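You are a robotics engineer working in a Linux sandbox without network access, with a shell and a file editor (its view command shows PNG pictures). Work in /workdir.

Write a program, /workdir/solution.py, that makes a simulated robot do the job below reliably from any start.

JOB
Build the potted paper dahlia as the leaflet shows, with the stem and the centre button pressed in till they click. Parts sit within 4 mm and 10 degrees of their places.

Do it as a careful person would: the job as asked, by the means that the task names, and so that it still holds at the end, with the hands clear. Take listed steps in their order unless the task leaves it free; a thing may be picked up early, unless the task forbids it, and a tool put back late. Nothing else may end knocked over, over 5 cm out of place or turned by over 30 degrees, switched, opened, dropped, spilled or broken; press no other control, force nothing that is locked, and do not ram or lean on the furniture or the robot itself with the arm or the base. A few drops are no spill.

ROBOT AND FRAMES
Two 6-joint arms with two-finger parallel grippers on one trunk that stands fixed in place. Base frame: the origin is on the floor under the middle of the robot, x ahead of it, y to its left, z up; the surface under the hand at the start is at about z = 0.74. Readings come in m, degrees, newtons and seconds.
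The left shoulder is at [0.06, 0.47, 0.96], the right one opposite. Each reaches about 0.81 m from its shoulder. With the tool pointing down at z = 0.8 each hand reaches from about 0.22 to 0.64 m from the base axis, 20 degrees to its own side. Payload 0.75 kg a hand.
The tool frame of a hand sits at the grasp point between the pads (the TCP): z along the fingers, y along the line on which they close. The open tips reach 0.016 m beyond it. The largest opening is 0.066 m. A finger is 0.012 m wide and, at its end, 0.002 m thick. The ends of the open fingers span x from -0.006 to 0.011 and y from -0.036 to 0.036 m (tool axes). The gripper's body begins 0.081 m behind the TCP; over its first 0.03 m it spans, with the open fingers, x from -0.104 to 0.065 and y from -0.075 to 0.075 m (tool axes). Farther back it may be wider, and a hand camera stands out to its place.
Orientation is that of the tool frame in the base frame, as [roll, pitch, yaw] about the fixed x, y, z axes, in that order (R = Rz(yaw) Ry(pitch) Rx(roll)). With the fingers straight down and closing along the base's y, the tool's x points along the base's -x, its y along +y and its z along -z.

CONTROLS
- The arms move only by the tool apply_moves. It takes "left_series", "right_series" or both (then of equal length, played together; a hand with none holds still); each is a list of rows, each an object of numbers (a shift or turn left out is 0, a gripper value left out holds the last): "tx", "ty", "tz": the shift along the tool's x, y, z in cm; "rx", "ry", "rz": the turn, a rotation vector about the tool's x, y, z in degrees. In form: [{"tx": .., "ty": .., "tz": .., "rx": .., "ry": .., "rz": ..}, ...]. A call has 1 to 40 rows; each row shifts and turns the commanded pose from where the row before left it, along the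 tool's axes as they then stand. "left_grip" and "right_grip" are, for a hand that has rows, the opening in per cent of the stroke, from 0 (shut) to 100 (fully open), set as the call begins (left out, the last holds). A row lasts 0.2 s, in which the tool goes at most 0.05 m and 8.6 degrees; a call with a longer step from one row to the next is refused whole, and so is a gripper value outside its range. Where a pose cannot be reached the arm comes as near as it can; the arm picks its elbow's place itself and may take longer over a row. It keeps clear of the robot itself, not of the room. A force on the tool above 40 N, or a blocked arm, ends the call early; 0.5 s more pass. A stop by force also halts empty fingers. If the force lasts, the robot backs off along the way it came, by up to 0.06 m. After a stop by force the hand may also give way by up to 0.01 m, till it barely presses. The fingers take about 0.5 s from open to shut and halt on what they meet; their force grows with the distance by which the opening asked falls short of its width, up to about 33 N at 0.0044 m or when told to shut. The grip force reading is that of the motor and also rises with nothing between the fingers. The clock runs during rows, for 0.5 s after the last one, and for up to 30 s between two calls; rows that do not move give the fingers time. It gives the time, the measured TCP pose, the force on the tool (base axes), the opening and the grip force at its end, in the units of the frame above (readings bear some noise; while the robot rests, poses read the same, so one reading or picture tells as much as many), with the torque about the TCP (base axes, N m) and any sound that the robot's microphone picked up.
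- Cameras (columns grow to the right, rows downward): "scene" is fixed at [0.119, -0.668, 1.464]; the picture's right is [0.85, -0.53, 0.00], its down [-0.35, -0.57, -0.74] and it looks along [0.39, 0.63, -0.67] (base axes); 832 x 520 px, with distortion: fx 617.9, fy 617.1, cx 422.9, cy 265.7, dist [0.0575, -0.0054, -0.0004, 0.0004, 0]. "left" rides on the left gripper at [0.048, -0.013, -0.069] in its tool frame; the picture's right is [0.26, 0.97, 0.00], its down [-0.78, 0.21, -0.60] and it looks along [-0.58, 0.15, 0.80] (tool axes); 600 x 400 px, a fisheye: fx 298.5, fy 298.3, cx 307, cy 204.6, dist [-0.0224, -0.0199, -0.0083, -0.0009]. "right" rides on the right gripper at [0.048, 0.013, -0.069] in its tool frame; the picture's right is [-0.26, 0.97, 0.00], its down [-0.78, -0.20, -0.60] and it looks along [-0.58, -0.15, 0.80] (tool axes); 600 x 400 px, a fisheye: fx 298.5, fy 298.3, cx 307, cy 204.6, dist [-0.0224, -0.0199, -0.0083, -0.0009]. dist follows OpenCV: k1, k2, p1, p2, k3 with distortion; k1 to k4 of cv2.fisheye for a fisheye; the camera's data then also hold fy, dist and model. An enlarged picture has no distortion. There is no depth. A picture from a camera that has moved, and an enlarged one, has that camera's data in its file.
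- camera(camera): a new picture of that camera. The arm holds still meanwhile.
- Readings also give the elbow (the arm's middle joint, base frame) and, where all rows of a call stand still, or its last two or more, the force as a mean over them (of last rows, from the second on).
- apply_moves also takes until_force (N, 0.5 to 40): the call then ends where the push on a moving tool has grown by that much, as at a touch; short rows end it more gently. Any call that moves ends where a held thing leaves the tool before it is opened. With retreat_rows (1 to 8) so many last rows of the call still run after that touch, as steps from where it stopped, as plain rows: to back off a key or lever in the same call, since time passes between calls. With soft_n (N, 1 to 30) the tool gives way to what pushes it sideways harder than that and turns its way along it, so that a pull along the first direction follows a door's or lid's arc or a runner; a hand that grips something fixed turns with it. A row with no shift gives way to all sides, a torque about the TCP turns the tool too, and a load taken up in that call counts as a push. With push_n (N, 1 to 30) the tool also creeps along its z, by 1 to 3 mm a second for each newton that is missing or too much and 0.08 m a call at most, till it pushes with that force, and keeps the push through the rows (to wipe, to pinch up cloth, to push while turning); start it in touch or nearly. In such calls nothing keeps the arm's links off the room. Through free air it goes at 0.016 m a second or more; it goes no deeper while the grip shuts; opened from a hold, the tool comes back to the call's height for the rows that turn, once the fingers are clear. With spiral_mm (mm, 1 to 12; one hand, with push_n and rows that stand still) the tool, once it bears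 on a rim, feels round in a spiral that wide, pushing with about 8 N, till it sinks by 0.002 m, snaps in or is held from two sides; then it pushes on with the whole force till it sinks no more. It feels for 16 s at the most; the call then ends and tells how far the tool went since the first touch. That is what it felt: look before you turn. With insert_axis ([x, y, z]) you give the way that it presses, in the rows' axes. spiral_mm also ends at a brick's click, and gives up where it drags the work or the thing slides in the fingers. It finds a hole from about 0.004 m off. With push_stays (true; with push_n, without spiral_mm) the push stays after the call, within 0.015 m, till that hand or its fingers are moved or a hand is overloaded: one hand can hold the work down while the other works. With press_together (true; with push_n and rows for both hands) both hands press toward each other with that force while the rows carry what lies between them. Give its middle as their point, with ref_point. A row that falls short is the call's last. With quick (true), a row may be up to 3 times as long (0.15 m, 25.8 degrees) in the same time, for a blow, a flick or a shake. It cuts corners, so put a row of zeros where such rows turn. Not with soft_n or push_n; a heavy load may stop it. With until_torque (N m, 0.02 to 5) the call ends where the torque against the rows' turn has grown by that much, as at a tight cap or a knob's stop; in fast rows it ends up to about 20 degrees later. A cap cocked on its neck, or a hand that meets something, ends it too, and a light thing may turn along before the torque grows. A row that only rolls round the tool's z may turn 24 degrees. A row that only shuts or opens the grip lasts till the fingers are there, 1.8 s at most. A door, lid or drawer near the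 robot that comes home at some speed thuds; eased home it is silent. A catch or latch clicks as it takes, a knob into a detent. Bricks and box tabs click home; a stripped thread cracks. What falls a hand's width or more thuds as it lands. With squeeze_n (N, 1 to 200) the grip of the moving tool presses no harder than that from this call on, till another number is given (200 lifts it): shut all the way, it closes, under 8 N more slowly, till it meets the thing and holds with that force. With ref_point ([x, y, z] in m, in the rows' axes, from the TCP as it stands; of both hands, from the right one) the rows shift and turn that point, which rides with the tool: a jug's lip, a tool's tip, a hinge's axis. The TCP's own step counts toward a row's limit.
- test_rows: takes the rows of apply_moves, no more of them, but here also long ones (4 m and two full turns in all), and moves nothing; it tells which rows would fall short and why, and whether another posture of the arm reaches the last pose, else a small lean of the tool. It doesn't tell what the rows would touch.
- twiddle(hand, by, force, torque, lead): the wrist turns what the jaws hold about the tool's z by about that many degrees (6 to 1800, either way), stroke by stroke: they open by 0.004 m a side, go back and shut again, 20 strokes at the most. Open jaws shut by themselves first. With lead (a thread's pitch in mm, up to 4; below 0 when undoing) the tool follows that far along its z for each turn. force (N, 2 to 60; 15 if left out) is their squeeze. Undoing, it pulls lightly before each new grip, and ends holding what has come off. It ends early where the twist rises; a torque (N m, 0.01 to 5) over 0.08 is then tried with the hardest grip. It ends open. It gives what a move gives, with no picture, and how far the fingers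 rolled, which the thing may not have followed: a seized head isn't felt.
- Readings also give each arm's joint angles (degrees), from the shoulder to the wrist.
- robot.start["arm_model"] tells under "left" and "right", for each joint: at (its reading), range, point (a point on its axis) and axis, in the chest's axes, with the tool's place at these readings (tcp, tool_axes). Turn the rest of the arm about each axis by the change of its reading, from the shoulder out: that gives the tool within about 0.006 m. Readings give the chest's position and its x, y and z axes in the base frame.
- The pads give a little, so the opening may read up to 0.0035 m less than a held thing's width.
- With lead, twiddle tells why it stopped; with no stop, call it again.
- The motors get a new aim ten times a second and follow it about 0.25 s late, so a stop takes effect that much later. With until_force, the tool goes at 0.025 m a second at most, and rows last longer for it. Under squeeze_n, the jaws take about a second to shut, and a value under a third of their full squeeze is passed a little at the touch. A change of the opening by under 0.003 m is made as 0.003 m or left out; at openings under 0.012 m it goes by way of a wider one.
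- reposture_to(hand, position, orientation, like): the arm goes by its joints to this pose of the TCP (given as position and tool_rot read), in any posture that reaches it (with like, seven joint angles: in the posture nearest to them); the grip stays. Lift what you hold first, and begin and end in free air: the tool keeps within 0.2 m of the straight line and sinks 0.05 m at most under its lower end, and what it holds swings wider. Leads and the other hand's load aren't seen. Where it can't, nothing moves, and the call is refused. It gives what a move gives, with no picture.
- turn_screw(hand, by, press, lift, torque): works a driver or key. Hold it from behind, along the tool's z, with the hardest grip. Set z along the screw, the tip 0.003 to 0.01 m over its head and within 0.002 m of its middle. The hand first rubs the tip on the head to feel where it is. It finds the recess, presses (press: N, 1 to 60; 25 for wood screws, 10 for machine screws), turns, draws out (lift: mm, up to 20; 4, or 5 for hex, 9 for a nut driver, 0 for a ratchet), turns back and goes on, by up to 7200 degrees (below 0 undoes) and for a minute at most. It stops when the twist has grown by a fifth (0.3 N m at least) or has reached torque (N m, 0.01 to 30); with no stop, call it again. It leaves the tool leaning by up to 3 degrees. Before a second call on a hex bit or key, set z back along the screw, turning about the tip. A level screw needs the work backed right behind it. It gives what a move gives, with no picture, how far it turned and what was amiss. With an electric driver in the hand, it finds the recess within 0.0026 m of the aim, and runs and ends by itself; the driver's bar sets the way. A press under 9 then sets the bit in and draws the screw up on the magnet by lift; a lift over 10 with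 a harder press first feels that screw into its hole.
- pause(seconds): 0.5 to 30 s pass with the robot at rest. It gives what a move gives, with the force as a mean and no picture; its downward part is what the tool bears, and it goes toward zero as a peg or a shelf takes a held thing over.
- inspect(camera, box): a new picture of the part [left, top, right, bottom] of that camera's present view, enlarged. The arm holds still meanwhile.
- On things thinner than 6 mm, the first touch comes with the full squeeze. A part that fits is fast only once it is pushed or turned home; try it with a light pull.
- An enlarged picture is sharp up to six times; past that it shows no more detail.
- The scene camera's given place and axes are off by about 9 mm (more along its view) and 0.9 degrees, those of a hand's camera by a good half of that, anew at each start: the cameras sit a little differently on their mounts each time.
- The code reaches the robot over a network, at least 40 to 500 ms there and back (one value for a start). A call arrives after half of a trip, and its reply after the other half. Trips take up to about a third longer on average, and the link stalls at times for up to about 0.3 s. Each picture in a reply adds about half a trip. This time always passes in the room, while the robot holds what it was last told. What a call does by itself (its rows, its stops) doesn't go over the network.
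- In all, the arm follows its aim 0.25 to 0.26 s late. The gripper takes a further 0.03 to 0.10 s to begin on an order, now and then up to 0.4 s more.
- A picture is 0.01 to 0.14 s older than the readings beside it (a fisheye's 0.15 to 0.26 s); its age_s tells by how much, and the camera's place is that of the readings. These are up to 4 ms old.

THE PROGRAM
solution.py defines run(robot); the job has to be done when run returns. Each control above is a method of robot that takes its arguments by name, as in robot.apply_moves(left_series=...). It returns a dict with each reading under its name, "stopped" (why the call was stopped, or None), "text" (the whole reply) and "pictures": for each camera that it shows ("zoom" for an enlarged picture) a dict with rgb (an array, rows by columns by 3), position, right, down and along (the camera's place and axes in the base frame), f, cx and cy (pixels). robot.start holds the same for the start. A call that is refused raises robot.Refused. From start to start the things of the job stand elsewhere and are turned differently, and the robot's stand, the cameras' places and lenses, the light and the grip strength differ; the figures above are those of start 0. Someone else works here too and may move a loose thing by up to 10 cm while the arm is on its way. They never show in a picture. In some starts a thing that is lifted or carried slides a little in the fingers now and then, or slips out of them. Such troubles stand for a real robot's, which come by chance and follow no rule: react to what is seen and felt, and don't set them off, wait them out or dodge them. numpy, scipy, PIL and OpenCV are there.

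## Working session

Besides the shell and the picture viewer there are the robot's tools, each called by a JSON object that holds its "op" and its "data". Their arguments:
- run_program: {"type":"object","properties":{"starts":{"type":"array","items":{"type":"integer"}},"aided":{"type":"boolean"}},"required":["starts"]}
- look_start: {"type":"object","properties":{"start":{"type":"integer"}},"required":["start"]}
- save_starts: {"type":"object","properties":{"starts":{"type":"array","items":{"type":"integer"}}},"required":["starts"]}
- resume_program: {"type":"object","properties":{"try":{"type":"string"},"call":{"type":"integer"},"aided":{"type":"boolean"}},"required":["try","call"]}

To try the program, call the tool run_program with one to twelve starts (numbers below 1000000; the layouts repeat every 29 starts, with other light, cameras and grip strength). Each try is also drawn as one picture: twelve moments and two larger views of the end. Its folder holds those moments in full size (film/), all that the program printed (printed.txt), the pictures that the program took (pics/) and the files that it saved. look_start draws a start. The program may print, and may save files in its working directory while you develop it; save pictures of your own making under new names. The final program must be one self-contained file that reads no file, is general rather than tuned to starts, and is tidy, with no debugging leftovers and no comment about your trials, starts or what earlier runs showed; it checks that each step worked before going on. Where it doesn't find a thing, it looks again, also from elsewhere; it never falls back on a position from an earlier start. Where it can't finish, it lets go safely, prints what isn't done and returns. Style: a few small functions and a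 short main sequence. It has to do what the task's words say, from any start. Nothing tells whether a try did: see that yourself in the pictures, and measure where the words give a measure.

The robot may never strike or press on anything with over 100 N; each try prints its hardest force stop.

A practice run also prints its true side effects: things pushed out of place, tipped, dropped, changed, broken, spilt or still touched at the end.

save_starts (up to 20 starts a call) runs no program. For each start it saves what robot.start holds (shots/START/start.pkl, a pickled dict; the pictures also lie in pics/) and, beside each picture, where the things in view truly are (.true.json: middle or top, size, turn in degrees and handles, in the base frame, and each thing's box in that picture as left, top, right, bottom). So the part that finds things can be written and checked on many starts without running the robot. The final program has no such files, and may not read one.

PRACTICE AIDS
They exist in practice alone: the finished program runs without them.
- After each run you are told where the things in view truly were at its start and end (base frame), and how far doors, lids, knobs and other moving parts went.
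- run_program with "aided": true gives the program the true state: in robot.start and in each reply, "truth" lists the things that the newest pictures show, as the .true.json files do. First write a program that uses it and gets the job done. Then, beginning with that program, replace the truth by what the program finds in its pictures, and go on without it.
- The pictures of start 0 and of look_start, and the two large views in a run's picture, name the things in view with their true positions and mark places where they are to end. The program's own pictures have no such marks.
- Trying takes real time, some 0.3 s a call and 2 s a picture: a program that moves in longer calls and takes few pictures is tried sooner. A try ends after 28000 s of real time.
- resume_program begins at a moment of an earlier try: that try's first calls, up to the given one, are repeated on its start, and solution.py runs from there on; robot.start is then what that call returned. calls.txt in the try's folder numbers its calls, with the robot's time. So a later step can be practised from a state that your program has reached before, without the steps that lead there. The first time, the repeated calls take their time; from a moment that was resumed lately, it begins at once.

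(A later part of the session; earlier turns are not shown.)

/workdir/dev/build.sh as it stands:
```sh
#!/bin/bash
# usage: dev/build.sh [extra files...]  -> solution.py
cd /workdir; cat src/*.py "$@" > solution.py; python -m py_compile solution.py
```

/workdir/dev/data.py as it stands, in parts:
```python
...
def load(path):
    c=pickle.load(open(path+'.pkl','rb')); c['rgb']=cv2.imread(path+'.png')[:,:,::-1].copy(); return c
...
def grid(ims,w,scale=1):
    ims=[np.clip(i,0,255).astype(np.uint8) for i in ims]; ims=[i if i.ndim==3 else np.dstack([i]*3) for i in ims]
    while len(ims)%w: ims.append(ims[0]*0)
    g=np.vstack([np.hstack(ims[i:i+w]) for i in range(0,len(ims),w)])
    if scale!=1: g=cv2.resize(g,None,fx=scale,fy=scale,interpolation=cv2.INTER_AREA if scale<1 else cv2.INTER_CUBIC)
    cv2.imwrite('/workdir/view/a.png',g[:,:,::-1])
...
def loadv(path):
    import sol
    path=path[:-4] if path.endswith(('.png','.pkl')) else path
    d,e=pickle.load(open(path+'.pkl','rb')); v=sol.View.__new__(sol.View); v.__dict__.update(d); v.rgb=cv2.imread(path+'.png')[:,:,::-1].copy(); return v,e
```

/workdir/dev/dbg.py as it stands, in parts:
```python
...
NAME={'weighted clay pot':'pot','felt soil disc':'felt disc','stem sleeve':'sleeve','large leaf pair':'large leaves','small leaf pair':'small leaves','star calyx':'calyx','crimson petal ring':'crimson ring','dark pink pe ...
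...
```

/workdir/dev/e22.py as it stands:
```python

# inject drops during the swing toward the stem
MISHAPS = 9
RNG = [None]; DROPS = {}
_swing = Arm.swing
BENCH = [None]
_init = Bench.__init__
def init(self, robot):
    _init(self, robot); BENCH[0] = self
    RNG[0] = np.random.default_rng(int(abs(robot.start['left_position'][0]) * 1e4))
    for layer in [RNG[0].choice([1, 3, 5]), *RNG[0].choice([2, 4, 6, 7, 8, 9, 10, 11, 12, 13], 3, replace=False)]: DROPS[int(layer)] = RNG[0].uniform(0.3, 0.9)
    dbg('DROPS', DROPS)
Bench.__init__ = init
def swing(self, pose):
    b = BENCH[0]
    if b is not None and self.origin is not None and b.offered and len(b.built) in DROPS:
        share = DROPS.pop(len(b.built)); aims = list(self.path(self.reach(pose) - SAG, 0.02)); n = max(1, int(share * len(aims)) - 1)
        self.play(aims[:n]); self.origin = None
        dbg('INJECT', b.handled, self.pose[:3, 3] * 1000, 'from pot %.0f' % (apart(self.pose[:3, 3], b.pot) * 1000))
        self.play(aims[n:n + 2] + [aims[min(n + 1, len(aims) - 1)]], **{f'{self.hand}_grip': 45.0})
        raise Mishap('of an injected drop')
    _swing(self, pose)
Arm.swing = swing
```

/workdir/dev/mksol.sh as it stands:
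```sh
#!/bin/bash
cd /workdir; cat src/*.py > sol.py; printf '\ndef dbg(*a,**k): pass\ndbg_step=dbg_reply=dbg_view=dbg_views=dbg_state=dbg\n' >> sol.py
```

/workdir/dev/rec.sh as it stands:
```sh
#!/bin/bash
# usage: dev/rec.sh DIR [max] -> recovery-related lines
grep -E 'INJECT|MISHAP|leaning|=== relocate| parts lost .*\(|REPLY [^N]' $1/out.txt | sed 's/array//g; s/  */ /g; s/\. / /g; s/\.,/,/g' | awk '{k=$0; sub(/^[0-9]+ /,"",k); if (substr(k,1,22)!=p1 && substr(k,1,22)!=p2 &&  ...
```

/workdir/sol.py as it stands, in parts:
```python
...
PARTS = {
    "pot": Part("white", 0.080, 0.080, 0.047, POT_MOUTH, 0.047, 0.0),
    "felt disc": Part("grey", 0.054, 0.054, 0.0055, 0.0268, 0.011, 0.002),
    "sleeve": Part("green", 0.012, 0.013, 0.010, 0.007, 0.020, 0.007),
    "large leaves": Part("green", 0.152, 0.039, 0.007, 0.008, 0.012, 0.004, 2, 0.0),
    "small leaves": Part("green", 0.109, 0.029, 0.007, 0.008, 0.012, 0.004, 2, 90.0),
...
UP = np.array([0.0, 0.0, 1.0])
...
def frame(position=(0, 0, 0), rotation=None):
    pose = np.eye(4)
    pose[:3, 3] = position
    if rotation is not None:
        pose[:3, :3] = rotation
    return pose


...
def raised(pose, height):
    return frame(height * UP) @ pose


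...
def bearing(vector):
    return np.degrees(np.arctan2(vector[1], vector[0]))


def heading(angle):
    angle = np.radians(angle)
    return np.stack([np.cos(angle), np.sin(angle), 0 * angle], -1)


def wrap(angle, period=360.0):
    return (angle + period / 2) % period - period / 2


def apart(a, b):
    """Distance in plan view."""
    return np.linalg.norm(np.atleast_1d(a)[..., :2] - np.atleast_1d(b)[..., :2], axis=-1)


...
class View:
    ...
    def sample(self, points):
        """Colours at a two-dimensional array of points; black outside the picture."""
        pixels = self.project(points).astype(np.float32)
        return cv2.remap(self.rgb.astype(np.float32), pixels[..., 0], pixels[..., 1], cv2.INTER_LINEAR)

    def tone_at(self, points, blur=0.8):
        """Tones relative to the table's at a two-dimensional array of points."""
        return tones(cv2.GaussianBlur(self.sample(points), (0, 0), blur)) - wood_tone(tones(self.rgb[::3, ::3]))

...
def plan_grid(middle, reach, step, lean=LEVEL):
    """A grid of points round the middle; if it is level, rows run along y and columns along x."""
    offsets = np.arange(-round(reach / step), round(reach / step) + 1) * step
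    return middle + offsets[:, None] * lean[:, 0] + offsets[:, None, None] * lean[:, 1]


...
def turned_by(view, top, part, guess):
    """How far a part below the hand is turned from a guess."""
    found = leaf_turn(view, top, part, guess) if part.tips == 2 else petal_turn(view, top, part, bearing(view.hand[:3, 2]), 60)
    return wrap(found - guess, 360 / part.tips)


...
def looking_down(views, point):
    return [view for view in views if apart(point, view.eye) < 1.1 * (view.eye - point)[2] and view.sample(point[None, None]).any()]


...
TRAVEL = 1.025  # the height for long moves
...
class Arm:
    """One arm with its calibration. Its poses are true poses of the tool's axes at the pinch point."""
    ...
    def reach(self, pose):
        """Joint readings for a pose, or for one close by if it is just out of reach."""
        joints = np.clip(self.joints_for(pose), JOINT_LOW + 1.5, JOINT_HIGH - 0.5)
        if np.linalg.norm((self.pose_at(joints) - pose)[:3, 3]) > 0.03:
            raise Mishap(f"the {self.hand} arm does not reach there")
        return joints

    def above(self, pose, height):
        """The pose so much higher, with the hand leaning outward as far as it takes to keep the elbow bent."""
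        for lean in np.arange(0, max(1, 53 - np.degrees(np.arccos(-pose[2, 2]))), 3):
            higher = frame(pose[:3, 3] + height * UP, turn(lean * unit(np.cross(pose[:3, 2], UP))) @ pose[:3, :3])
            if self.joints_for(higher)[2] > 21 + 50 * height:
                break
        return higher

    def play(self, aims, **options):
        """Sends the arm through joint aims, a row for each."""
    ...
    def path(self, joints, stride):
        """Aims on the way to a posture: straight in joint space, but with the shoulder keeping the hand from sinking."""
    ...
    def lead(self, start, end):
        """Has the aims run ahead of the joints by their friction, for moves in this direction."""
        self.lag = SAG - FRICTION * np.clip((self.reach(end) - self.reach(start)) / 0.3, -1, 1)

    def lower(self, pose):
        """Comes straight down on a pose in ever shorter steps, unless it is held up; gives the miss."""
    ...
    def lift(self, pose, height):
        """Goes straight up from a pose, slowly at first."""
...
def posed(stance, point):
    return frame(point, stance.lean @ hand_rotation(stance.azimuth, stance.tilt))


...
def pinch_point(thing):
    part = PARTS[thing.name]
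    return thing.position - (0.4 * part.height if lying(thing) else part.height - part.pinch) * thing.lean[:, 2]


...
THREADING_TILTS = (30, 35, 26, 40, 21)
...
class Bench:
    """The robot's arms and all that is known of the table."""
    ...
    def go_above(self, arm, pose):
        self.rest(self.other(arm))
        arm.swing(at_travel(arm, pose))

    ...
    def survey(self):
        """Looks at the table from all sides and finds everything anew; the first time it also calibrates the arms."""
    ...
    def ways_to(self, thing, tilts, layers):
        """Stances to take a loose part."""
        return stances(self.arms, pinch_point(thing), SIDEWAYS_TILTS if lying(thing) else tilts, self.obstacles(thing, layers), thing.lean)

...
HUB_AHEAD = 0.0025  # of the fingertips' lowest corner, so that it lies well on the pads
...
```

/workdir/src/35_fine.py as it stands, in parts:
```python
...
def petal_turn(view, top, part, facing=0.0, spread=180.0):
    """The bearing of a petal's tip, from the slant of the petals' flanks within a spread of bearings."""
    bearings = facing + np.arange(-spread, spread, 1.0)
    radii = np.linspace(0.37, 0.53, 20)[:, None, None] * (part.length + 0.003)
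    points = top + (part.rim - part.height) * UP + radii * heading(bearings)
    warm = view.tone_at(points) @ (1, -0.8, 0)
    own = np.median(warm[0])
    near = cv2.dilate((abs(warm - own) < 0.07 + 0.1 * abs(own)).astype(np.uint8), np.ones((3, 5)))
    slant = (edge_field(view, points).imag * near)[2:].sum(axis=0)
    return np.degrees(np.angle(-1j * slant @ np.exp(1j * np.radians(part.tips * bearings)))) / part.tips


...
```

```bash
cd /workdir && f(){ sed 's/shows/s/; s/through/thr/; s/  */ /g; s/TRUE//' | cut -c1-135; }; awk '$1>=406 && $1<=490' runs/029_start1/out.txt | grep -v '^   ' | f; echo; awk '$1>=588 && $1<=650' runs/029_start1/out.txt | grep -v '^   ' | f | head -9; echo -- 9; awk '$1>=95 && $1<=160' runs/029_start9/out.txt | grep -v '^   ' | f | head -8; awk '$1>=880 && $1<=900' runs/029_start9/out.txt | grep side | f;  echo -- 7; awk '$1>=390 && $1<=435' runs/029_start7/out.txt | grep -v '^   ' | f | tail -5; ls runs/029_start1/v/*hover.png | tail -1;  ls runs/029_start7/v/*hold.png | head -3
```

```text
406 === thread large leaves left 7.642 30 -18.98 30 0.0875 0.0125
410 035_top s 1.375 off [0.4 0.2 0. ]
426 036_hover name large leaves s 2.333 off [-0.19 -0.4 -0.39] T  large [582 194 746] yaw 86.0 tilt 0
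433 gripped 0.0151 [ 2.45 -1.92 1.64]
436 037_hold s 2.105 thr 1.56 moved [ 0.21 -2.29 0.91] at [ 3.93 0.13 -6.18] T  large [574 198 777] yaw 85.0 tilt 2
436 038_petals turn 86.43 off -1 T  large [574 198 777] yaw 85.0 tilt 2
443 turn 58.75 60 0.02076
453 039_hold s 2.161 thr 1.649 moved [-0.01 -0.02 -0.18] at [ 3.84 0.15 -6.03] T  large [457 23 993] yaw 60.0 tilt 1
460 entry [-0.36 -0.64 -2.29]
461 040_in s 1.462 T  large [456 23 968] yaw 59.0 tilt 1
469 release True -0.3869 [-0.39 -0.32 1.25]
476 === thread sleeve left -110.2 30 -76.94 30 0.2355 0.0125
488 041_top s 1.407 off [0.2 0.1 0. ]
489 042_seated name large leaves turn 60 off -10 T  large [457 22 827] yaw 50.0 tilt 0

588 048_hover name small leaves s 2.299 off [-0. -0.4 0.02] T  small [ 466 -249 746] yaw -102.0 tilt 0
595 gripped 0.0157 [ 0.74 1.58 -1.12]
598 049_hold s 2.223 thr 1.626 moved [ 0.11 1.62 -0.19] at [ 6.14 0.08 -6.78] T  small [ 464 -250 785] yaw -102.0 tilt 0
598 050_petals turn 77.81 off 0.5 T  small [ 464 -250 785] yaw -102.0 tilt 0
604 turn 139.8 140 0.1108
614 051_hold s 1.711 thr 1.598 moved [-0.01 -0.07 -0.29] at [ 5.94 0.12 -6.55] T  small [458 23 993] yaw -40.0 tilt 1
622 entry [-0.07 -0.16 0.06]
624 052_in s 1.487 T  small [458 22 971] yaw -40.0 tilt 1
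631 release True 0.06308 [-0.09 0.32 -0.15]
-- 9
95 calibration 0.3707
95 survey [ 0.45 -0.03 0.79] [0.58 0.06 0.74] 
95 side [543.3 -52.75 747. ] [11.58 12.6 ] 80.27 16
95 side [565.34 -17.43 747. ] [11.47 13.4 ] 82.29 15
95 side [537.41 -94.16 747. ] [11.67 12.48] 104.1 15
95 parts lost [] built 0 []
95 === relocate sleeve right 84.79 30 0.6998 [ 0.56 -0.22 0.76] 106.1 30
151 019_hover name sleeve s 2.377 off [-0.09 -0.81 -1.23] T  sleeve [538 -48 750] yaw 10.0 tilt 0
894 side [ 557.51 -222.2 747. ] [12.13 18.67] 102.3 11
894 side [ 560.36 -246.53 747. ] [12.44 19.14] 106.1 10
-- 7
390 025_top s 1.308 off [-5.6 12.9 0. ]
413 026_hover name felt disc s 2.12 off [ 0.78 -2.21 -0.23] T  felt [372 54 745] yaw 22.0 tilt 0
428 gripped 0.0479 [ 3.26 -0.78 9.16]
434 027_hold s 0.3683 thr 0.04987 moved [-1.74 1.43 4.3 ] at [ 0.37 -3.32 -4.55] T  felt [370 54 745] yaw 22.0 tilt 0
434 MISHAP a part is not held as it should be
runs/029_start1/v/221_hover.png
runs/029_start7/v/027_hold.png
runs/029_start7/v/048_hold.png
runs/029_start7/v/049_hold.png
```

```bash
cd /workdir && cat > dev/t32.py <<'EOF'
import sys,time; sys.path.insert(0,'/workdir/dev'); from data import *
import sol; from sol import *
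def plan(d,k,p,reach,n=2):
    vs=[loadv(x)[0] for x in sorted(glob.glob(f'runs/{d}/v/*survey.pkl'))[18*k:18*k+18]]; p=np.array(p)
    near=sorted(looking_down(vs,p),key=lambda v:apart(v.eye,p)); g=plan_grid(p,reach,reach/130)
    return [v.sample(g) for v in (near[0],near[len(near)//2])[:n]]
def pic(f): return cv2.resize(cv2.imread(f)[:,:,::-1],(261,261),interpolation=cv2.INTER_AREA)
if __name__=='__main__':
    grid([pic('runs/029_start1/v/221_hover.png'),*plan('029_start1',2,(.365,.046,.75),.04,1),pic('runs/029_start7/v/027_hold.png'),*plan('029_start9',1,(.558,-.235,.747),.04,1),pic('runs/029_start7/v/026_hover.png'),pic('runs/029_start1/v/042_seated.png')],3)
EOF
python dev/t32.py; awk '$1>=151 && $1<=200' runs/029_start9/out.txt | grep -v '^   ' | cut -c1-140 | head -4;  awk '$1>=413 && $1<=428' runs/029_start7/steps.txt | cut -c1-100 | tail -8
```

```text
151 019_hover name sleeve shows 2.377 off [-0.09 -0.81 -1.23] T TRUE sleeve [538 -48 750] yaw 10.0 tilt 0
161 gripped 0.0131 [ 0.27  0.4  -2.9 ]
165 020_hold shows 2.35 through 1.786 moved [ 0.27  1.08 -0.18] at [ 10.71   0.16 -11.98] T TRUE sleeve [535 -51 787] yaw 14.0 tilt 1
415.1 l 758.3 [ 2.55 -0.46  1.41] [0.09 0.03 0.36] [-2.7, 4.1, 2.4] 0.0605
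416.2 l 752.9 [ 2.53 -2.81  2.8 ] [-0.34 -0.04  0.2 ] [-0.6, 1.6, 0.7] 0.0605
417.4 l 749.2 [ 2.83 -4.    3.65] [-0.7  -0.   -0.02] [-1.3, 1.3, 2.1] 0.0605
418.6 l 746.8 [ 3.29 -4.84  5.15] [-0.92 -0.24 -0.07] [0.4, -0.7, 4.5] 0.0609
419.7 l 745.1 [ 3.07 -5.09  6.4 ] [-0.71 -0.68 -0.74] [-0.2, -1.6, 8.8] 0.0609
420.9 l 743.4 [ 3.34 -5.33  7.85] [-0.7  -1.07 -1.1 ] [-1.8, -1.2, 15.4] 0.0609
422.1 l 741.8 [ 3.39 -5.49  9.57] [-0.89 -1.4  -1.36] [-1.3, -1.3, 16.8] 0.0609
```

View /workdir/view/a.png

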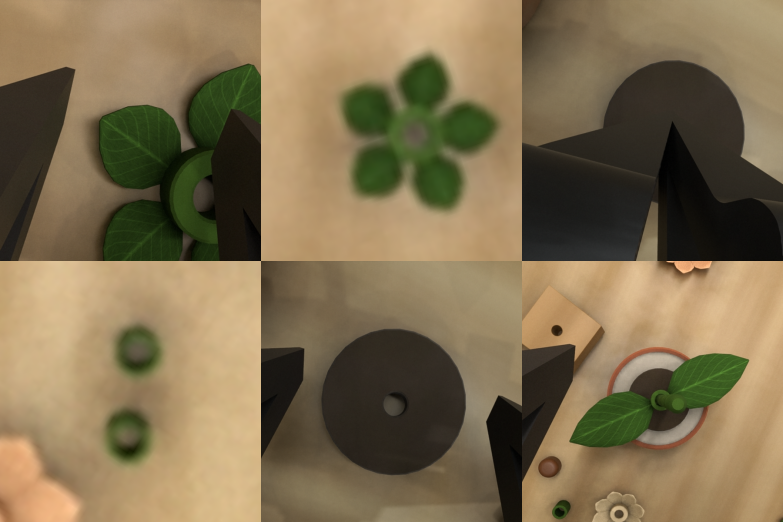

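```bash
cd /workdir && cat > dev/t33.py <<'EOF'
import sys,re,glob,numpy as np
miss=[]
for d in sys.argv[1:]:
    row=[];last=None
    for l in open(d+'/out.txt'):
        m=re.search(r'_(in|seated) .*TRUE (\w+) .* yaw (\S+)',l)
        if m and m[1]=='in': last=(m[2],float(m[3]))
        if m and m[1]=='seated' and last and last[0]==m[2]:
            off=float(re.search(r' off (\S+)',l)[1]); row.append('%s %+.0f(%+.0f)'%(m[2][:3],(float(m[3])-last[1]+180)%360-180,off)); last=None
        m=re.search(r'^(\d+) gripped \S+ \[(.*)\]',l)
        if m: miss.append((d[5:],int(m[1]),*map(float,m[2].split())))
    print(d[5:],' '.join(row))
a=np.array([m[2:] for m in miss]); r=np.hypot(a[:,0],a[:,1]); print(len(a),'lateral pct',np.percentile(r,[50,75,90,97]).round(1),'z',np.percentile(a[:,2],[3,25,50,75,97]).round(1))
print([m for m,x in zip(miss,r) if x>2.6])
EOF
python dev/t33.py runs/029_start* runs/026_start*; awk '$1>=400 && $1<=417' runs/029_start7/steps.txt | cut -c1-100 | tail -9;  awk '$1>=418 && $1<=433' runs/029_start1/steps.txt | cut -c1-100 | tail -11
```

```text
029_start1 lar -9(-10)
029_start3 lar +0(+0) cri -1(-6) dar +1(+4) ros +0(-1) cor +0(-1) pea -3(-3) cre -1(+2)
029_start7 lar -8(-10)
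029_start9 lar +1(+0) cri +0(+1) dar +0(-12) ros +1(+0) cor +2(+3) pea +1(-1) cre +1(+2)
026_start1 lar +0(-1) sma +0(+0) cal +1(+1) cri -1(+0) dar +0(+7) ros +0(-2)
026_start3 lar -26(-26) sma +0(+0) cal -8(-9) cri -1(-1)
026_start5 lar +0(+0) sma +0(+1) cal +0(-1) cri +0(-2) dar +0(+4) ros +0(-5) cor +0(-0) pea +0(-0) cre +2(+0)
026_start7 lar +7(+7) sma +0(+3) cal +5(+9) cri -4(-5)
107 lateral pct [1.5 2.4 3.1 3.7] z [-1.7 -0.7 -0.   0.9  1.8]
[('029_start1', 433, 2.45, -1.92, 1.64), ('029_start1', 808, 3.42, -0.14, 1.77), ('029_start1', 881, 2.46, -2.51, 0.79), ('029_start3', 374, 3.18, -1.88, -0.24), ('029_start3', 884, 0.92, 3.19, 0.66), ('029_start3', 1208, 3.77, -0.84, -0.01), ('029_start3', 1290, 2.83, 0.21, 0.89), ('029_start3', 1653, 4.23, -3.19, 5.52), ('029_start3', 1745, 1.3, 2.55, 1.33), ('029_start3', 1834, 1.99, -2.08, 1.55), ('029_start3', 1918, 3.28, 0.25, 1.69), ('029_start3', 2093, 3.49, -0.31, 1.47), ('029_start3', 2579, 2.83, 0.19, -0.18), ('029_start7', 428, 3.26, -0.78, 9.16), ('029_start9', 2968, 1.31, -2.38, 1.51), ('029_start9', 3354, 3.54, 1.26, 1.47), ('026_start3', 371, 2.68, -1.12, 0.4), ('026_start3', 644, 3.01, -0.62, -0.66), ('026_start3', 1561, 1.44, 2.7, 1.79), ('026_start5', 679, 1.05, 2.47, 0.27), ('026_start5', 1234, 2.99, -0.73, 0.54), ('026_start7', 635, 1.99, -1.95, 1.08), ('026_start7', 862, 0.89, -2.89, 2.08), ('026_start7', 1083, 3.06, 0.06, -0.19)]
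405.7 l 787.0 [-0.51  0.85 -0.32] [-0.35  0.1  -0.  ] [0.2, 1.0, 1.5] 0.0605
406.8 l 780.7 [-0.55  1.26  0.57] [-0.17  0.08  0.07] [0.0, -0.3, 0.2] 0.0605
407.9 l 776.5 [-1.3   3.04 -2.81] [0.31 0.33 0.14] [-1.5, 2.8, 1.9] 0.0605
409.1 l 773.7 [-1.24  3.06 -3.03] [ 0.4   0.36 -0.03] [-3.0, 4.5, 1.1] 0.0605
410.4 l 771.8 [-0.83  1.98 -2.54] [0.49 0.37 0.03] [-2.2, 4.7, 1.5] 0.0605
411.5 l 770.1 [-0.85  2.24 -2.26] [0.49 0.38 0.02] [-2.3, 4.8, 1.6] 0.0605
412.7 l 768.0 [ 0.04  0.5  -1.5 ] [ 0.4   0.36 -0.03] [-3.2, 4.4, 1.5] 0.0605
415.1 l 758.3 [ 2.55 -0.46  1.41] [0.09 0.03 0.36] [-2.7, 4.1, 2.4] 0.0605
416.2 l 752.9 [ 2.53 -2.81  2.8 ] [-0.34 -0.04  0.2 ] [-0.6, 1.6, 0.7] 0.0605
423.7 l 775.6 [-1.44 -0.2  -1.34] [-0.14  0.13 -0.13] [-2.3, 1.1, 1.7] 0.0248
424.5 l 773.7 [-1.04  0.1  -0.91] [-0.14  0.13 -0.13] [-1.4, 0.6, 2.3] 0.0248
425.2 l 772.0 [-1.51  0.92 -2.53] [-0.01  0.36 -0.13] [-4.3, 2.8, 1.8] 0.0248
426.0 l 770.0 [-1.94  1.03 -2.71] [ 0.05  0.47 -0.18] [-4.4, 2.3, 1.2] 0.0248
427.1 l 759.5 [2.05 1.79 2.36] [-0.03  0.04  0.23] [-4.2, 3.1, 2.4] 0.0248
427.9 l 754.2 [1.44 0.76 0.79] [-0.05  0.14  0.13] [-4.6, 3.6, 1.9] 0.0248
428.6 l 750.7 [ 1.25  0.27 -0.09] [-0.05  0.14  0.23] [-5.0, 4.0, 2.0] 0.0248
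429.4 l 748.4 [ 2.12 -0.07  1.18] [-0.18 -0.1   0.13] [-3.1, 2.0, 2.2] 0.0248
430.2 l 746.7 [ 2.16 -0.58  1.1 ] [-0.24 -0.21  0.18] [-2.1, 1.5, 1.8] 0.0248
430.9 l 745.0 [ 2.73 -1.72  2.82] [-0.45 -0.46  0.23] [0.7, 0.6, 1.9] 0.0248
431.7 l 743.6 [ 2.73 -1.6   2.59] [-0.36 -0.45  0.18] [0.4, 1.1, 1.3] 0.0248
```

```bash
cd /workdir
cat > dev/e23.py <<'EOF'

# servo variants on dry descents
VAR = [0, 0]; LOG = []
def step(self, pose, push=0.0):
    joints = self.reach(frame(-self.drift) @ pose)
    aims = list(self.path(joints - self.lag, 0.02))
    if VAR[1] == 1: aims = [*aims[:-1], aims[-1] + (0, 0, 0, 0, 0, 0.9), aims[-1]]
    if VAR[1] == 2: aims = [*aims, aims[-1], aims[-1]]
    self.play(aims)
    self.drift = self.drift + 0.3 * self.miss(pose)
    LOG.append((tuple(VAR), N[0], self.hand, pose, self.pose, self.aim, self.joints, self.lag))
Arm.step = step
N = [0]
def fine(arm, pose):
    height = (arm.pose - pose)[2, 3]
    arm.lead(raised(pose, 0.02), pose)
    while height > 0:
        height -= height if height < 0.0025 else np.clip(0.33 * height, 0.0017, 0.0025 if VAR[0] else 0.06)
        arm.step(arm.above(pose, height))
def run(robot):
    bench = Bench(robot); bench.survey(); bench.turn = 90
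    for thing in bench.loose[:11]:
        ways = bench.ways_to(thing, THREADING_TILTS, None)
        if not ways: continue
        stance = ways[0]; arm = stance.arm; pose = posed(stance, pinch_point(thing) + 0.025 * UP)
        for v in ((0, 0), (1, 0), (0, 1), (1, 1), (0, 2)):
            VAR[:] = v; N[0] += 1
            bench.go_above(arm, pose); arm.lower(raised(pose, 0.026)); robot.pause(seconds=1.0)
            goal = frame(np.r_[np.random.default_rng(N[0] // 5).normal(0, 0.001, 2), 0] - HUB_AHEAD * heading(stance.azimuth)) @ pose
            fine(arm, goal); N[0] += 1000
            arm.lift(goal, TRAVEL - goal[2, 3]); N[0] -= 1000
    pickle.dump(LOG, open('log.pkl', 'wb'))
EOF
dev/build.sh dev/dbg.py dev/e23.py
```

```text
(no output)
```

{"op": "run_program", "data": {"starts": [7]}}

```text
start 7: the program ran to its end; ended at 2802 s after 1862 calls; force stops 0; side effects: none; picture: runs/030_start7/film.png
truly, at the start (base frame, m): weighted clay pot middle [0.393, 0.154, 0.765], turned 0.0 degrees; felt soil disc middle [0.372, 0.054, 0.745], turned 22.0 degrees; stem sleeve middle [0.322, 0.123, 0.75], turned -172.0 degrees; large leaf pair middle [0.627, 0.358, 0.746], turned 97.0 degrees; stem sleeve middle [0.506, 0.246, 0.75], turned 100.0 degrees; small leaf pair middle [0.463, -0.04, 0.746], turned -89.0 degrees; stem sleeve middle [0.287, -0.146, 0.75], turned 12.0 degrees; star calyx middle [0.321, 0.31, 0.746], turned -112.0 degrees; crimson petal ring middle [0.344, 0.443, 0.745], turned -88.0 degrees; dark pink petal ring middle [0.578, -0.101, 0.746], turned 36.0 degrees; rose pink petal ring middle [0.366, -0.049, 0.748], turned -95.0 degrees; coral petal ring middle [0.476, 0.41, 0.749], turned -21.0 degrees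; peach petal ring middle [0.63, 0.119, 0.749], turned 175.0 degrees; cream petal ring middle [0.409, 0.267, 0.749], turned -162.0 degrees; stamen ring middle [0.473, 0.191, 0.745], turned 135.0 degrees; flower stem middle [0.63, 0.22, 0.858], turned -12.0 degrees
truly, at the end (base frame, m): weighted clay pot middle [0.393, 0.154, 0.765], turned 0.0 degrees; felt soil disc middle [0.372, 0.054, 0.745], turned 22.0 degrees; stem sleeve middle [0.322, 0.123, 0.75], turned -172.0 degrees; large leaf pair middle [0.627, 0.358, 0.746], turned 97.0 degrees; stem sleeve middle [0.506, 0.246, 0.75], turned 100.0 degrees; small leaf pair middle [0.463, -0.04, 0.746], turned -89.0 degrees; stem sleeve middle [0.287, -0.146, 0.75], turned 12.0 degrees; star calyx middle [0.321, 0.31, 0.746], turned -112.0 degrees; crimson petal ring middle [0.344, 0.443, 0.745], turned -88.0 degrees; dark pink petal ring middle [0.578, -0.101, 0.746], turned 36.0 degrees; rose pink petal ring middle [0.366, -0.049, 0.748], turned -95.0 degrees; coral petal ring middle [0.476, 0.41, 0.749], turned -21.0 degrees; peach petal ring middle [0.63, 0.119, 0.749], turned 175.0 degrees; cream petal ring middle [0.463, 0.312, 0.749], turned -164.0 degrees; stamen ring middle [0.473, 0.191, 0.745], turned 135.0 degrees; flower stem middle [0.63, 0.22, 0.858], turned -12.0 degrees
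```

```bash
cd /workdir && cat > dev/t34.py <<'EOF'
import sys; sys.path.insert(0,'/workdir/dev'); from data import *
from sol import *
np.set_printoptions(precision=2,suppress=True,linewidth=200)
L=pickle.load(open(sys.argv[1]+'/log.pkl','rb')); D={}
for v,n,h,goal,pose,aim,q,lag in L:
    if n<1000: D.setdefault((v,n),[]).append((goal,pose,aim,q))
R={}
for (v,n),s in D.items():
    z0=s[-1][0][2,3]
    for goal,pose,aim,q in s:
        if goal[2,3]-z0<0.011:
            m=(pose-goal)[:3,3]*1000; y=goal[:3,1]; R.setdefault(v,[]).append((m@y,m@np.cross(y,UP),m[2]))
for v,r in R.items(): r=np.array(r); print(v,len(r),'rms',np.sqrt((r**2).mean(0)),'mean',r.mean(0),'max',abs(r).max(0))
for key in list(D)[:int(sys.argv[2])]:
  if key[0] in eval(sys.argv[3]):
    print(key)
    for goal,pose,aim,q in D[key][-19:]: print('%.1f'%(goal[2,3]*1000),(pose-goal)[:3,3]*1000,q-aim)
EOF
python dev/t34.py runs/030_start7 5 '[(0,0),(0,1)]'
```

```text
(0, 0) 58 rms [1.45 0.9  1.33] mean [-0.4   0.01  0.6 ] max [3.49 2.4  4.1 ]
(1, 0) 65 rms [1.27 0.8  1.13] mean [-0.25  0.4   0.03] max [3.61 1.94 3.33]
(0, 1) 57 rms [1.07 0.57 0.89] mean [-0.01 -0.13  0.29] max [2.54 1.82 2.05]
(1, 1) 66 rms [1.   0.55 0.98] mean [-0.27  0.14  0.42] max [3.26 1.59 2.62]
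(0, 2) 56 rms [1.26 0.81 1.39] mean [-0.32 -0.34  0.64] max [3.24 2.65 3.7 ]
((0, 0), 1)
911.5 [2.2  0.4  1.64] [-0.02  0.28 -0.39 -0.54  0.34  0.16]
873.1 [0.19 0.6  1.2 ] [-0.08  0.06 -0.08 -0.41  0.4  -0.22]
847.3 [ 0.8  -1.95  1.39] [ 0.29  0.13 -0.38 -0.65  0.34  0.68]
830.0 [-0.24 -1.59 -0.07] [ 0.4   0.08 -0.03 -0.41 -0.07  0.47]
818.5 [-1.13 -0.44  0.54] [ 0.34 -0.15  0.19 -0.45 -0.01  0.32]
810.7 [-0.83 -0.49 -1.36] [ 0.35  0.2   0.01 -0.51  0.09  0.44]
805.5 [-0.19 -0.96  0.43] [ 0.37  0.03  0.01 -0.32  0.12  0.29]
802.1 [-0.26  0.05 -0.41] [ 0.31  0.09  0.05 -0.41  0.08  0.25]
799.7 [-0.67  0.85 -1.33] [ 0.16  0.23  0.09 -0.34  0.19  0.06]
798.0 [-1.1   0.96 -1.33] [ 0.16  0.22  0.19 -0.43  0.17  0.17]
796.3 [-1.37  0.65 -1.66] [ 0.15  0.33  0.21 -0.37  0.24  0.14]
795.0 [-1.38  0.97 -0.83] [ 0.13  0.22  0.26 -0.6   0.31  0.41]
785.9 [1.66 0.46 1.7 ] [ 0.06  0.04  0.2  -0.62  0.3   0.47]
780.3 [2.47 0.17 2.06] [-0.03  0.02  0.08 -0.42  0.34  0.28]
776.6 [2.14 0.14 0.06] [-0.07  0.31 -0.07 -0.35  0.36  0.03]
774.1 [2.34 0.12 1.08] [-0.07  0.18 -0.15 -0.48  0.35  0.46]
772.4 [1.4  0.41 0.37] [-0.09  0.17 -0.01 -0.32  0.21  0.08]
770.7 [1.26 0.73 0.46] [-0.16  0.18 -0.16 -0.7   0.39  0.57]
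769.0 [1.66 0.59 0.84] [-0.2   0.12 -0.15 -0.51  0.3   0.4 ]
((0, 1), 3)
911.1 [1.01 0.15 0.93] [ 0.01  0.02  0.19 -0.26 -0.16  0.53]
872.8 [ 1.73 -0.2   0.99] [ 0.05  0.27 -0.34 -0.65  0.3   0.67]
847.1 [ 0.95 -0.51  0.01] [ 0.09  0.37 -0.36 -0.65  0.35  0.55]
829.9 [ 0.68 -0.59 -0.61] [ 0.06  0.39 -0.17 -0.19  0.08  0.1 ]
818.4 [ 0.54  0.05 -1.09] [ 0.07  0.4  -0.06 -0.19 -0.14  0.17]
810.7 [-0.84 -0.71 -0.56] [ 0.06  0.5  -0.26 -0.31  0.48  0.1 ]
805.5 [-0.   -0.17  0.26] [ 0.06  0.25  0.06  0.08 -0.04 -0.16]
802.0 [-1.01  0.38 -1.12] [ 0.08  0.43 -0.05 -0.45  0.2   0.15]
799.7 [-0.07  0.24  0.04] [ 0.08  0.27  0.05 -0.24 -0.02  0.  ]
798.0 [0.64 0.52 0.65] [ 0.03  0.18  0.03 -0.28 -0.06  0.29]
796.3 [-0.62  0.02 -0.6 ] [ 0.06  0.39 -0.08 -0.45  0.23  0.91]
795.0 [ 0.43 -0.35  0.65] [ 0.05  0.21  0.07  0.1  -0.04 -0.04]
786.9 [ 0.76 -1.1   1.23] [ 0.14  0.24 -0.02 -0.28  0.25  0.1 ]
781.0 [ 1.5  -0.96  0.94] [ 0.19  0.23 -0.04 -0.15  0.    0.2 ]
777.0 [ 0.14 -0.22 -0.08] [ 0.15  0.37 -0.21 -0.74  0.37  0.65]
774.4 [ 1.08 -0.27  0.71] [ 0.18  0.2  -0.06 -0.33 -0.01  0.6 ]
772.6 [ 0.38 -0.07 -0.16] [ 0.13  0.34 -0.15 -0.45  0.19  0.29]
770.9 [ 0.93 -0.01  0.98] [ 0.14  0.1   0.05 -0.09 -0.11  0.19]
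769.0 [-0.06 -0.01  0.15] [ 0.15  0.16  0.11 -0.05 -0.07 -0.07]
```

```bash
cd /workdir && python - <<'EOF'
import sys; sys.path.insert(0,'dev'); from ed import *
sub('dev/e23.py',("""    if VAR[1] == 1: aims = [*aims[:-1], aims[-1] + (0, 0, 0, 0, 0, 0.9), aims[-1]]
    if VAR[1] == 2: aims = [*aims, aims[-1], aims[-1]]
""","""    roll = np.array([0, 0, 0, 0, 0, -np.sign(aims[-1][5])])
    if VAR[1] in (1.4, 2.5, 5): aims = [*aims[:-1], aims[-1] + VAR[1] * roll, aims[-1]]
    if VAR[1] == 3: aims = [*aims[:-1], aims[-1] + 1.3 * roll, aims[-1] - 1.3 * roll, aims[-1]]
    if VAR[1] == 4: aims = [*aims[:-1], aims[-1] + 2.5 * roll, aims[-1] - 2.5 * roll, aims[-1]]
"""),("((0, 0), (1, 0), (0, 1), (1, 1), (0, 2))","((0, 1.4), (0, 2.5), (0, 5), (0, 3), (0, 4))"),("bench.loose[:11]","bench.loose[:9]"))
EOF
dev/build.sh dev/dbg.py dev/e23.py
```

```text
(no output)
```

{"op": "run_program", "data": {"starts": [7]}}

```text
start 7: the program ran to its end; ended at 2400 s after 1466 calls; force stops 0; side effects: none; picture: runs/031_start7/film.png
truly, at the start (base frame, m): weighted clay pot middle [0.393, 0.154, 0.765], turned 0.0 degrees; felt soil disc middle [0.372, 0.054, 0.745], turned 22.0 degrees; stem sleeve middle [0.322, 0.123, 0.75], turned -172.0 degrees; large leaf pair middle [0.627, 0.358, 0.746], turned 97.0 degrees; stem sleeve middle [0.506, 0.246, 0.75], turned 100.0 degrees; small leaf pair middle [0.463, -0.04, 0.746], turned -89.0 degrees; stem sleeve middle [0.287, -0.146, 0.75], turned 12.0 degrees; star calyx middle [0.321, 0.31, 0.746], turned -112.0 degrees; crimson petal ring middle [0.344, 0.443, 0.745], turned -88.0 degrees; dark pink petal ring middle [0.578, -0.101, 0.746], turned 36.0 degrees; rose pink petal ring middle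 [0.366, -0.049, 0.748], turned -95.0 degrees; coral petal ring middle [0.476, 0.41, 0.749], turned -21.0 degrees; peach petal ring middle [0.63, 0.119, 0.749], turned 175.0 degrees; cream petal ring middle [0.409, 0.267, 0.749], turned -162.0 degrees; stamen ring middle [0.473, 0.191, 0.745], turned 135.0 degrees; flower stem middle [0.63, 0.22, 0.858], turned -12.0 degrees
truly, at the end (base frame, m): weighted clay pot middle [0.393, 0.154, 0.765], turned 0.0 degrees; felt soil disc middle [0.372, 0.054, 0.745], turned 22.0 degrees; stem sleeve middle [0.322, 0.123, 0.75], turned -172.0 degrees; large leaf pair middle [0.627, 0.358, 0.746], turned 97.0 degrees; stem sleeve middle [0.506, 0.246, 0.75], turned 100.0 degrees; small leaf pair middle [0.463, -0.04, 0.746], turned -89.0 degrees; stem sleeve middle [0.287, -0.146, 0.75], turned 12.0 degrees; star calyx middle [0.321, 0.31, 0.746], turned -112.0 degrees; crimson petal ring middle [0.344, 0.443, 0.745], turned -88.0 degrees; dark pink petal ring middle [0.578, -0.101, 0.746], turned 36.0 degrees; rose pink petal ring middle [0.299, -0.029, 0.748], turned -86.0 degrees; coral petal ring middle [0.476, 0.41, 0.749], turned -21.0 degrees; peach petal ring middle [0.63, 0.119, 0.749], turned 175.0 degrees; cream petal ring middle [0.409, 0.267, 0.749], turned -162.0 degrees; stamen ring middle [0.473, 0.191, 0.745], turned 135.0 degrees; flower stem middle [0.63, 0.22, 0.858], turned -12.0 degrees
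```

```bash
cd /workdir; python dev/t34.py runs/031_start7 5 '[(0,2.5)]' | head -30
```

```text
(0, 1.4) 45 rms [1.   0.86 1.13] mean [-0.32 -0.48  0.53] max [2.75 2.29 2.33]
(0, 2.5) 46 rms [1.1  0.91 1.17] mean [-0.08 -0.35  0.48] max [2.44 2.16 2.85]
(0, 5) 46 rms [1.06 0.81 1.18] mean [-0.16 -0.14  0.41] max [2.65 2.13 2.93]
(0, 3) 47 rms [0.86 0.68 1.02] mean [-0.13 -0.16  0.26] max [2.59 1.57 2.01]
(0, 4) 47 rms [0.85 0.87 1.22] mean [-0.21 -0.11  0.3 ] max [1.86 2.41 4.11]
((0, 2.5), 2)
904.0 [-1.03 -0.32 -1.63] [ 0.12  0.27  0.9   0.11 -0.16  0.36]
867.9 [-2.11  1.12 -4.54] [ 0.11 -0.03  2.07 -0.03 -0.7   0.54]
843.7 [ 0.34 -0.29  2.  ] [ 0.04  0.43  0.26  0.32  0.26 -0.16]
827.4 [-0.64  1.19 -0.39] [0.05 0.47 0.44 0.12 0.45 0.42]
816.6 [-0.21  0.72 -0.81] [ 0.03  0.34  0.86  0.06 -0.06  0.27]
809.3 [ 0.19 -0.22 -0.13] [ 0.01  0.33  0.82  0.21 -0.25  0.14]
804.4 [-0.72  0.72 -3.18] [0.03 0.92 0.07 0.26 0.57 0.15]
801.1 [-0.31 -0.1  -1.96] [ 0.02  0.58  0.81  0.23 -0.24  0.25]
798.9 [ 0.02  0.94 -1.23] [ 0.    0.37  1.27 -0.1  -0.53  0.38]
797.2 [-0.5   1.07 -0.59] [-0.03  0.29  1.3   0.08 -0.33  0.06]
795.5 [-0.7   0.88 -0.31] [-0.01  0.3   1.22  0.09 -0.13  0.23]
794.5 [-0.92  0.76 -0.59] [-0.03  0.22  1.42  0.19 -0.21  0.1 ]
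785.5 [ 1.66  1.03 -0.18] [-0.19  1.17 -0.58  0.54  1.02 -0.56]
779.9 [2.2  0.97 0.86] [-0.25  0.5   0.82  0.13 -0.43  0.39]
776.1 [1.3  1.24 2.58] [-0.23  0.55  0.27  0.15  0.42  0.07]
773.6 [ 1.   -0.11 -0.91] [-0.18  1.   -0.1   0.18  0.32  0.01]
771.9 [ 0.1   0.67 -2.64] [-0.18  0.92  0.44 -0.   -0.07  0.22]
770.2 [-0.2  -0.46 -0.51] [-0.09  0.8   0.46 -0.06 -0.04  0.22]
768.5 [-0.12 -1.55  1.24] [-0.05  0.64  0.5   0.1  -0.17  0.21]
```

```bash
cd /workdir && cat > dev/t35.py <<'EOF'
import sys,re; sys.path.insert(0,'/workdir/dev'); from data import *
from sol import *
R={}
def cases(kind):
  for f in sorted(glob.glob(f'runs/0[23][0-9]_start*/v/*_{kind}.pkl')):
    t=f[:-len(kind)-5]+'.truth'
    try: T=pickle.load(open(t,'rb'))
    except Exception: continue
    v,e=loadv(f); T=T['things'] if isinstance(T,dict) else T
    T=[x for x in T if NAME.get(x['name']) in PARTS and PARTS[NAME[x['name']]].tips]
    if 'name' in e: T=[x for x in T if NAME[x['name']]==e['name']]
    if not T: continue
    x=min(T,key=lambda x:np.linalg.norm(np.array(x['centre'])-e['top'])); yield f,v,e,NAME[x['name']],x
if __name__=='__main__':
  for kind in ('petals','seated'):
    R={}
    for f,v,e,n,x in cases(kind):
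        p=PARTS[n]; m=e['turn']+turned_by(v,e['top'],p,e['turn']); R.setdefault(n,[]).append(round(wrap(m-x['yaw'],360/p.tips)))
    for n,r in R.items(): print(kind,n,r if len(r)<20 else ('n',len(r),'sd %.1f'%np.std(r),'big',[x for x in r if abs(x)>3]))
EOF
dev/mksol.sh; python dev/t35.py; grep -A12 'thread dark' runs/029_start9/out.txt | grep -E 'petals|turn|seated|release' | cut -c1-130;  grep 'seated name dark' runs/029_start9/out.txt | cut -c1-130
```

```text
petals large leaves [0, 0, 0, 0, 0, 0, 0, 0, 0, 0, 0, 0, 0, 0, 1, 0, 0]
petals small leaves [0, -1, 0, 0, 0, 0, 0]
petals calyx [-2, -2, 1, 1, -1, -1, 0]
petals crimson ring ('n', 21, 'sd 0.6', 'big', [])
petals dark pink ring ('n', 24, 'sd 0.5', 'big', [])
petals rose pink ring [1, -1, 0, 0, 0, 0, 0, 0, 0, 0, 1, 0, 0, 1, 0, 0, 1, 1, 0]
petals coral ring ('n', 20, 'sd 0.5', 'big', [])
petals peach ring [0, 0, -1, -2, -1, 1, 1, 0, -1, 0, 0, -1, -1, -1, 0, 1, 0, -1, 1]
petals cream ring [0, -3, 1, 0, 1, 1, 0, -1, -2, -1, -1, -1]
seated large leaves [0, 0, 0, 0, 0, 0, 0, 0]
seated small leaves [0, 1, 0, 3]
seated calyx [-1, -2, -2, 3]
seated crimson ring [1, 0, -1, -1, 0, 0]
seated dark pink ring [5, 4, 5, -4, 1]
seated rose pink ring [0, -1, 0, -1, -1]
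seated coral ring [-1, -1, 0]
seated peach ring [1, 0, -1, -2, -1]
seated cream ring [0, 1, 1, 1]
2306 173_seated name crimson ring turn 30.5 off 0.5887 T TRUE crimson [445 -26 901] yaw -59.0 tilt 0
2345 176_petals turn -6.401 off -3.574 T TRUE dark [ 625 -317  780] yaw -10.0 tilt 1
2354 turn 11.86 375.5 0.06066
2391 release True 0.4511 [-0.38  0.08  0.43]
2406 180_seated name dark pink ring turn 45.5 off -11.92 T TRUE dark [445 -26 913] yaw 8.0 tilt 0
2438 181_seated name dark pink ring turn 45.5 off 0.374 T TRUE dark [445 -26 912] yaw 15.0 tilt 0
```

```bash
cd /workdir && cat > dev/t36.py <<'EOF'
from t35 import *
ims=[]
for f,v,e,n,x in cases('seated'):
    if n!='dark pink ring' or len(ims)>=3: continue
    p=PARTS[n]; b=bearing(v.hand[:3,2])+np.arange(-60,60,0.25); r=np.linspace(.25,.6,130)[:,None,None]*(p.length+.003)
    pts=e['top']+(p.rim-p.height)*UP+r*heading(b); im=v.sample(pts); warm=v.tone_at(pts)@(1,-.8,0)
    for k in range(-24,24):
        c=int((wrap(x['yaw']+30*k-b[240])+60)*4)
        if 0<=c<480: im[-12:,c]=255
    ims.append(np.hstack([im,np.dstack([(warm-0.8)*220]*3)]))
grid(ims,1,0.9)
EOF
cd dev && python t36.py 2>&1 | tail -3; cd .. ; (cd /workdir && PYTHONPATH=dev python dev/t36.py)
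```

```text
    return _nx.concatenate(arrs, 0, dtype=dtype, casting=casting)
           ~~~~~~~~~~~~~~~^^^^^^^^^^^^^^^^^^^^^^^^^^^^^^^^^^^^^^^
ValueError: need at least one array to concatenateTraceback (most recent call last):
  File "/workdir/dev/t36.py", line 1, in <module>
    from t35 import *
  File "/workdir/dev/t35.py", line 1, in <module>
    import sys,re; sys.path.insert(0,'/workdir/dev'); from data import *
                                                      ^^^^^^^^^^^^^^^^^^
  File "/workdir/dev/data.py", line 3, in <module>
    import cv2,numpy as np
ModuleNotFoundError: No module named 'cv2'
```

View /workdir/view/a.png

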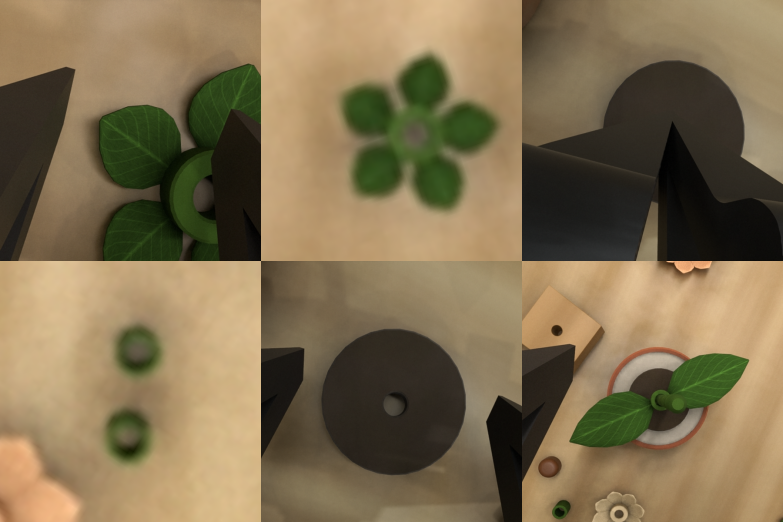

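```bash
cd /workdir && python dev/t36.py
```

```text
(no output)
```

View /workdir/view/a.png

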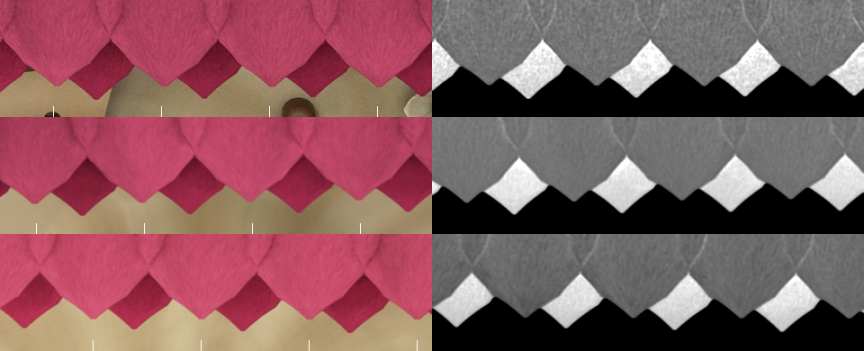

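```bash
cd /workdir && python - <<'EOF'
import sys; sys.path.insert(0,'dev'); from ed import *
sub('src/35_fine.py',("    near = cv2.dilate((abs(warm - own) < 0.07 + 0.1 * abs(own)).astype(np.uint8), np.ones((3, 5)))\n",
"    near = cv2.dilate(cv2.erode((abs(warm - own) < 0.07 + 0.1 * abs(own)).astype(np.uint8), np.ones((3, 3))), np.ones((5, 7)))\n"))
EOF
dev/mksol.sh; python dev/t35.py | grep -v leaves
```

```text
petals calyx [-2, -2, 1, 1, -1, -1, 0]
petals crimson ring ('n', 21, 'sd 0.6', 'big', [])
petals dark pink ring ('n', 24, 'sd 0.5', 'big', [])
petals rose pink ring [1, -1, 0, 0, 0, 0, 0, -1, 0, 1, 1, 0, 0, 1, 0, 0, 1, 1, 0]
petals coral ring ('n', 20, 'sd 0.5', 'big', [])
petals peach ring [0, 0, -1, -2, 0, 1, 1, 0, -1, 0, 1, -1, -1, -1, 0, 1, 0, -1, 1]
petals cream ring [0, -3, 1, 0, 1, 1, 0, -1, -2, -1, -1, -1]
seated calyx [-1, -1, -2, 3]
seated crimson ring [1, 0, -1, -1, 0, 0]
seated dark pink ring [1, 0, 1, -2, 0]
seated rose pink ring [0, -1, 0, -1, -1]
seated coral ring [-1, -1, 0]
seated peach ring [1, 0, 0, -2, -1]
seated cream ring [0, 1, 1, 1]
```

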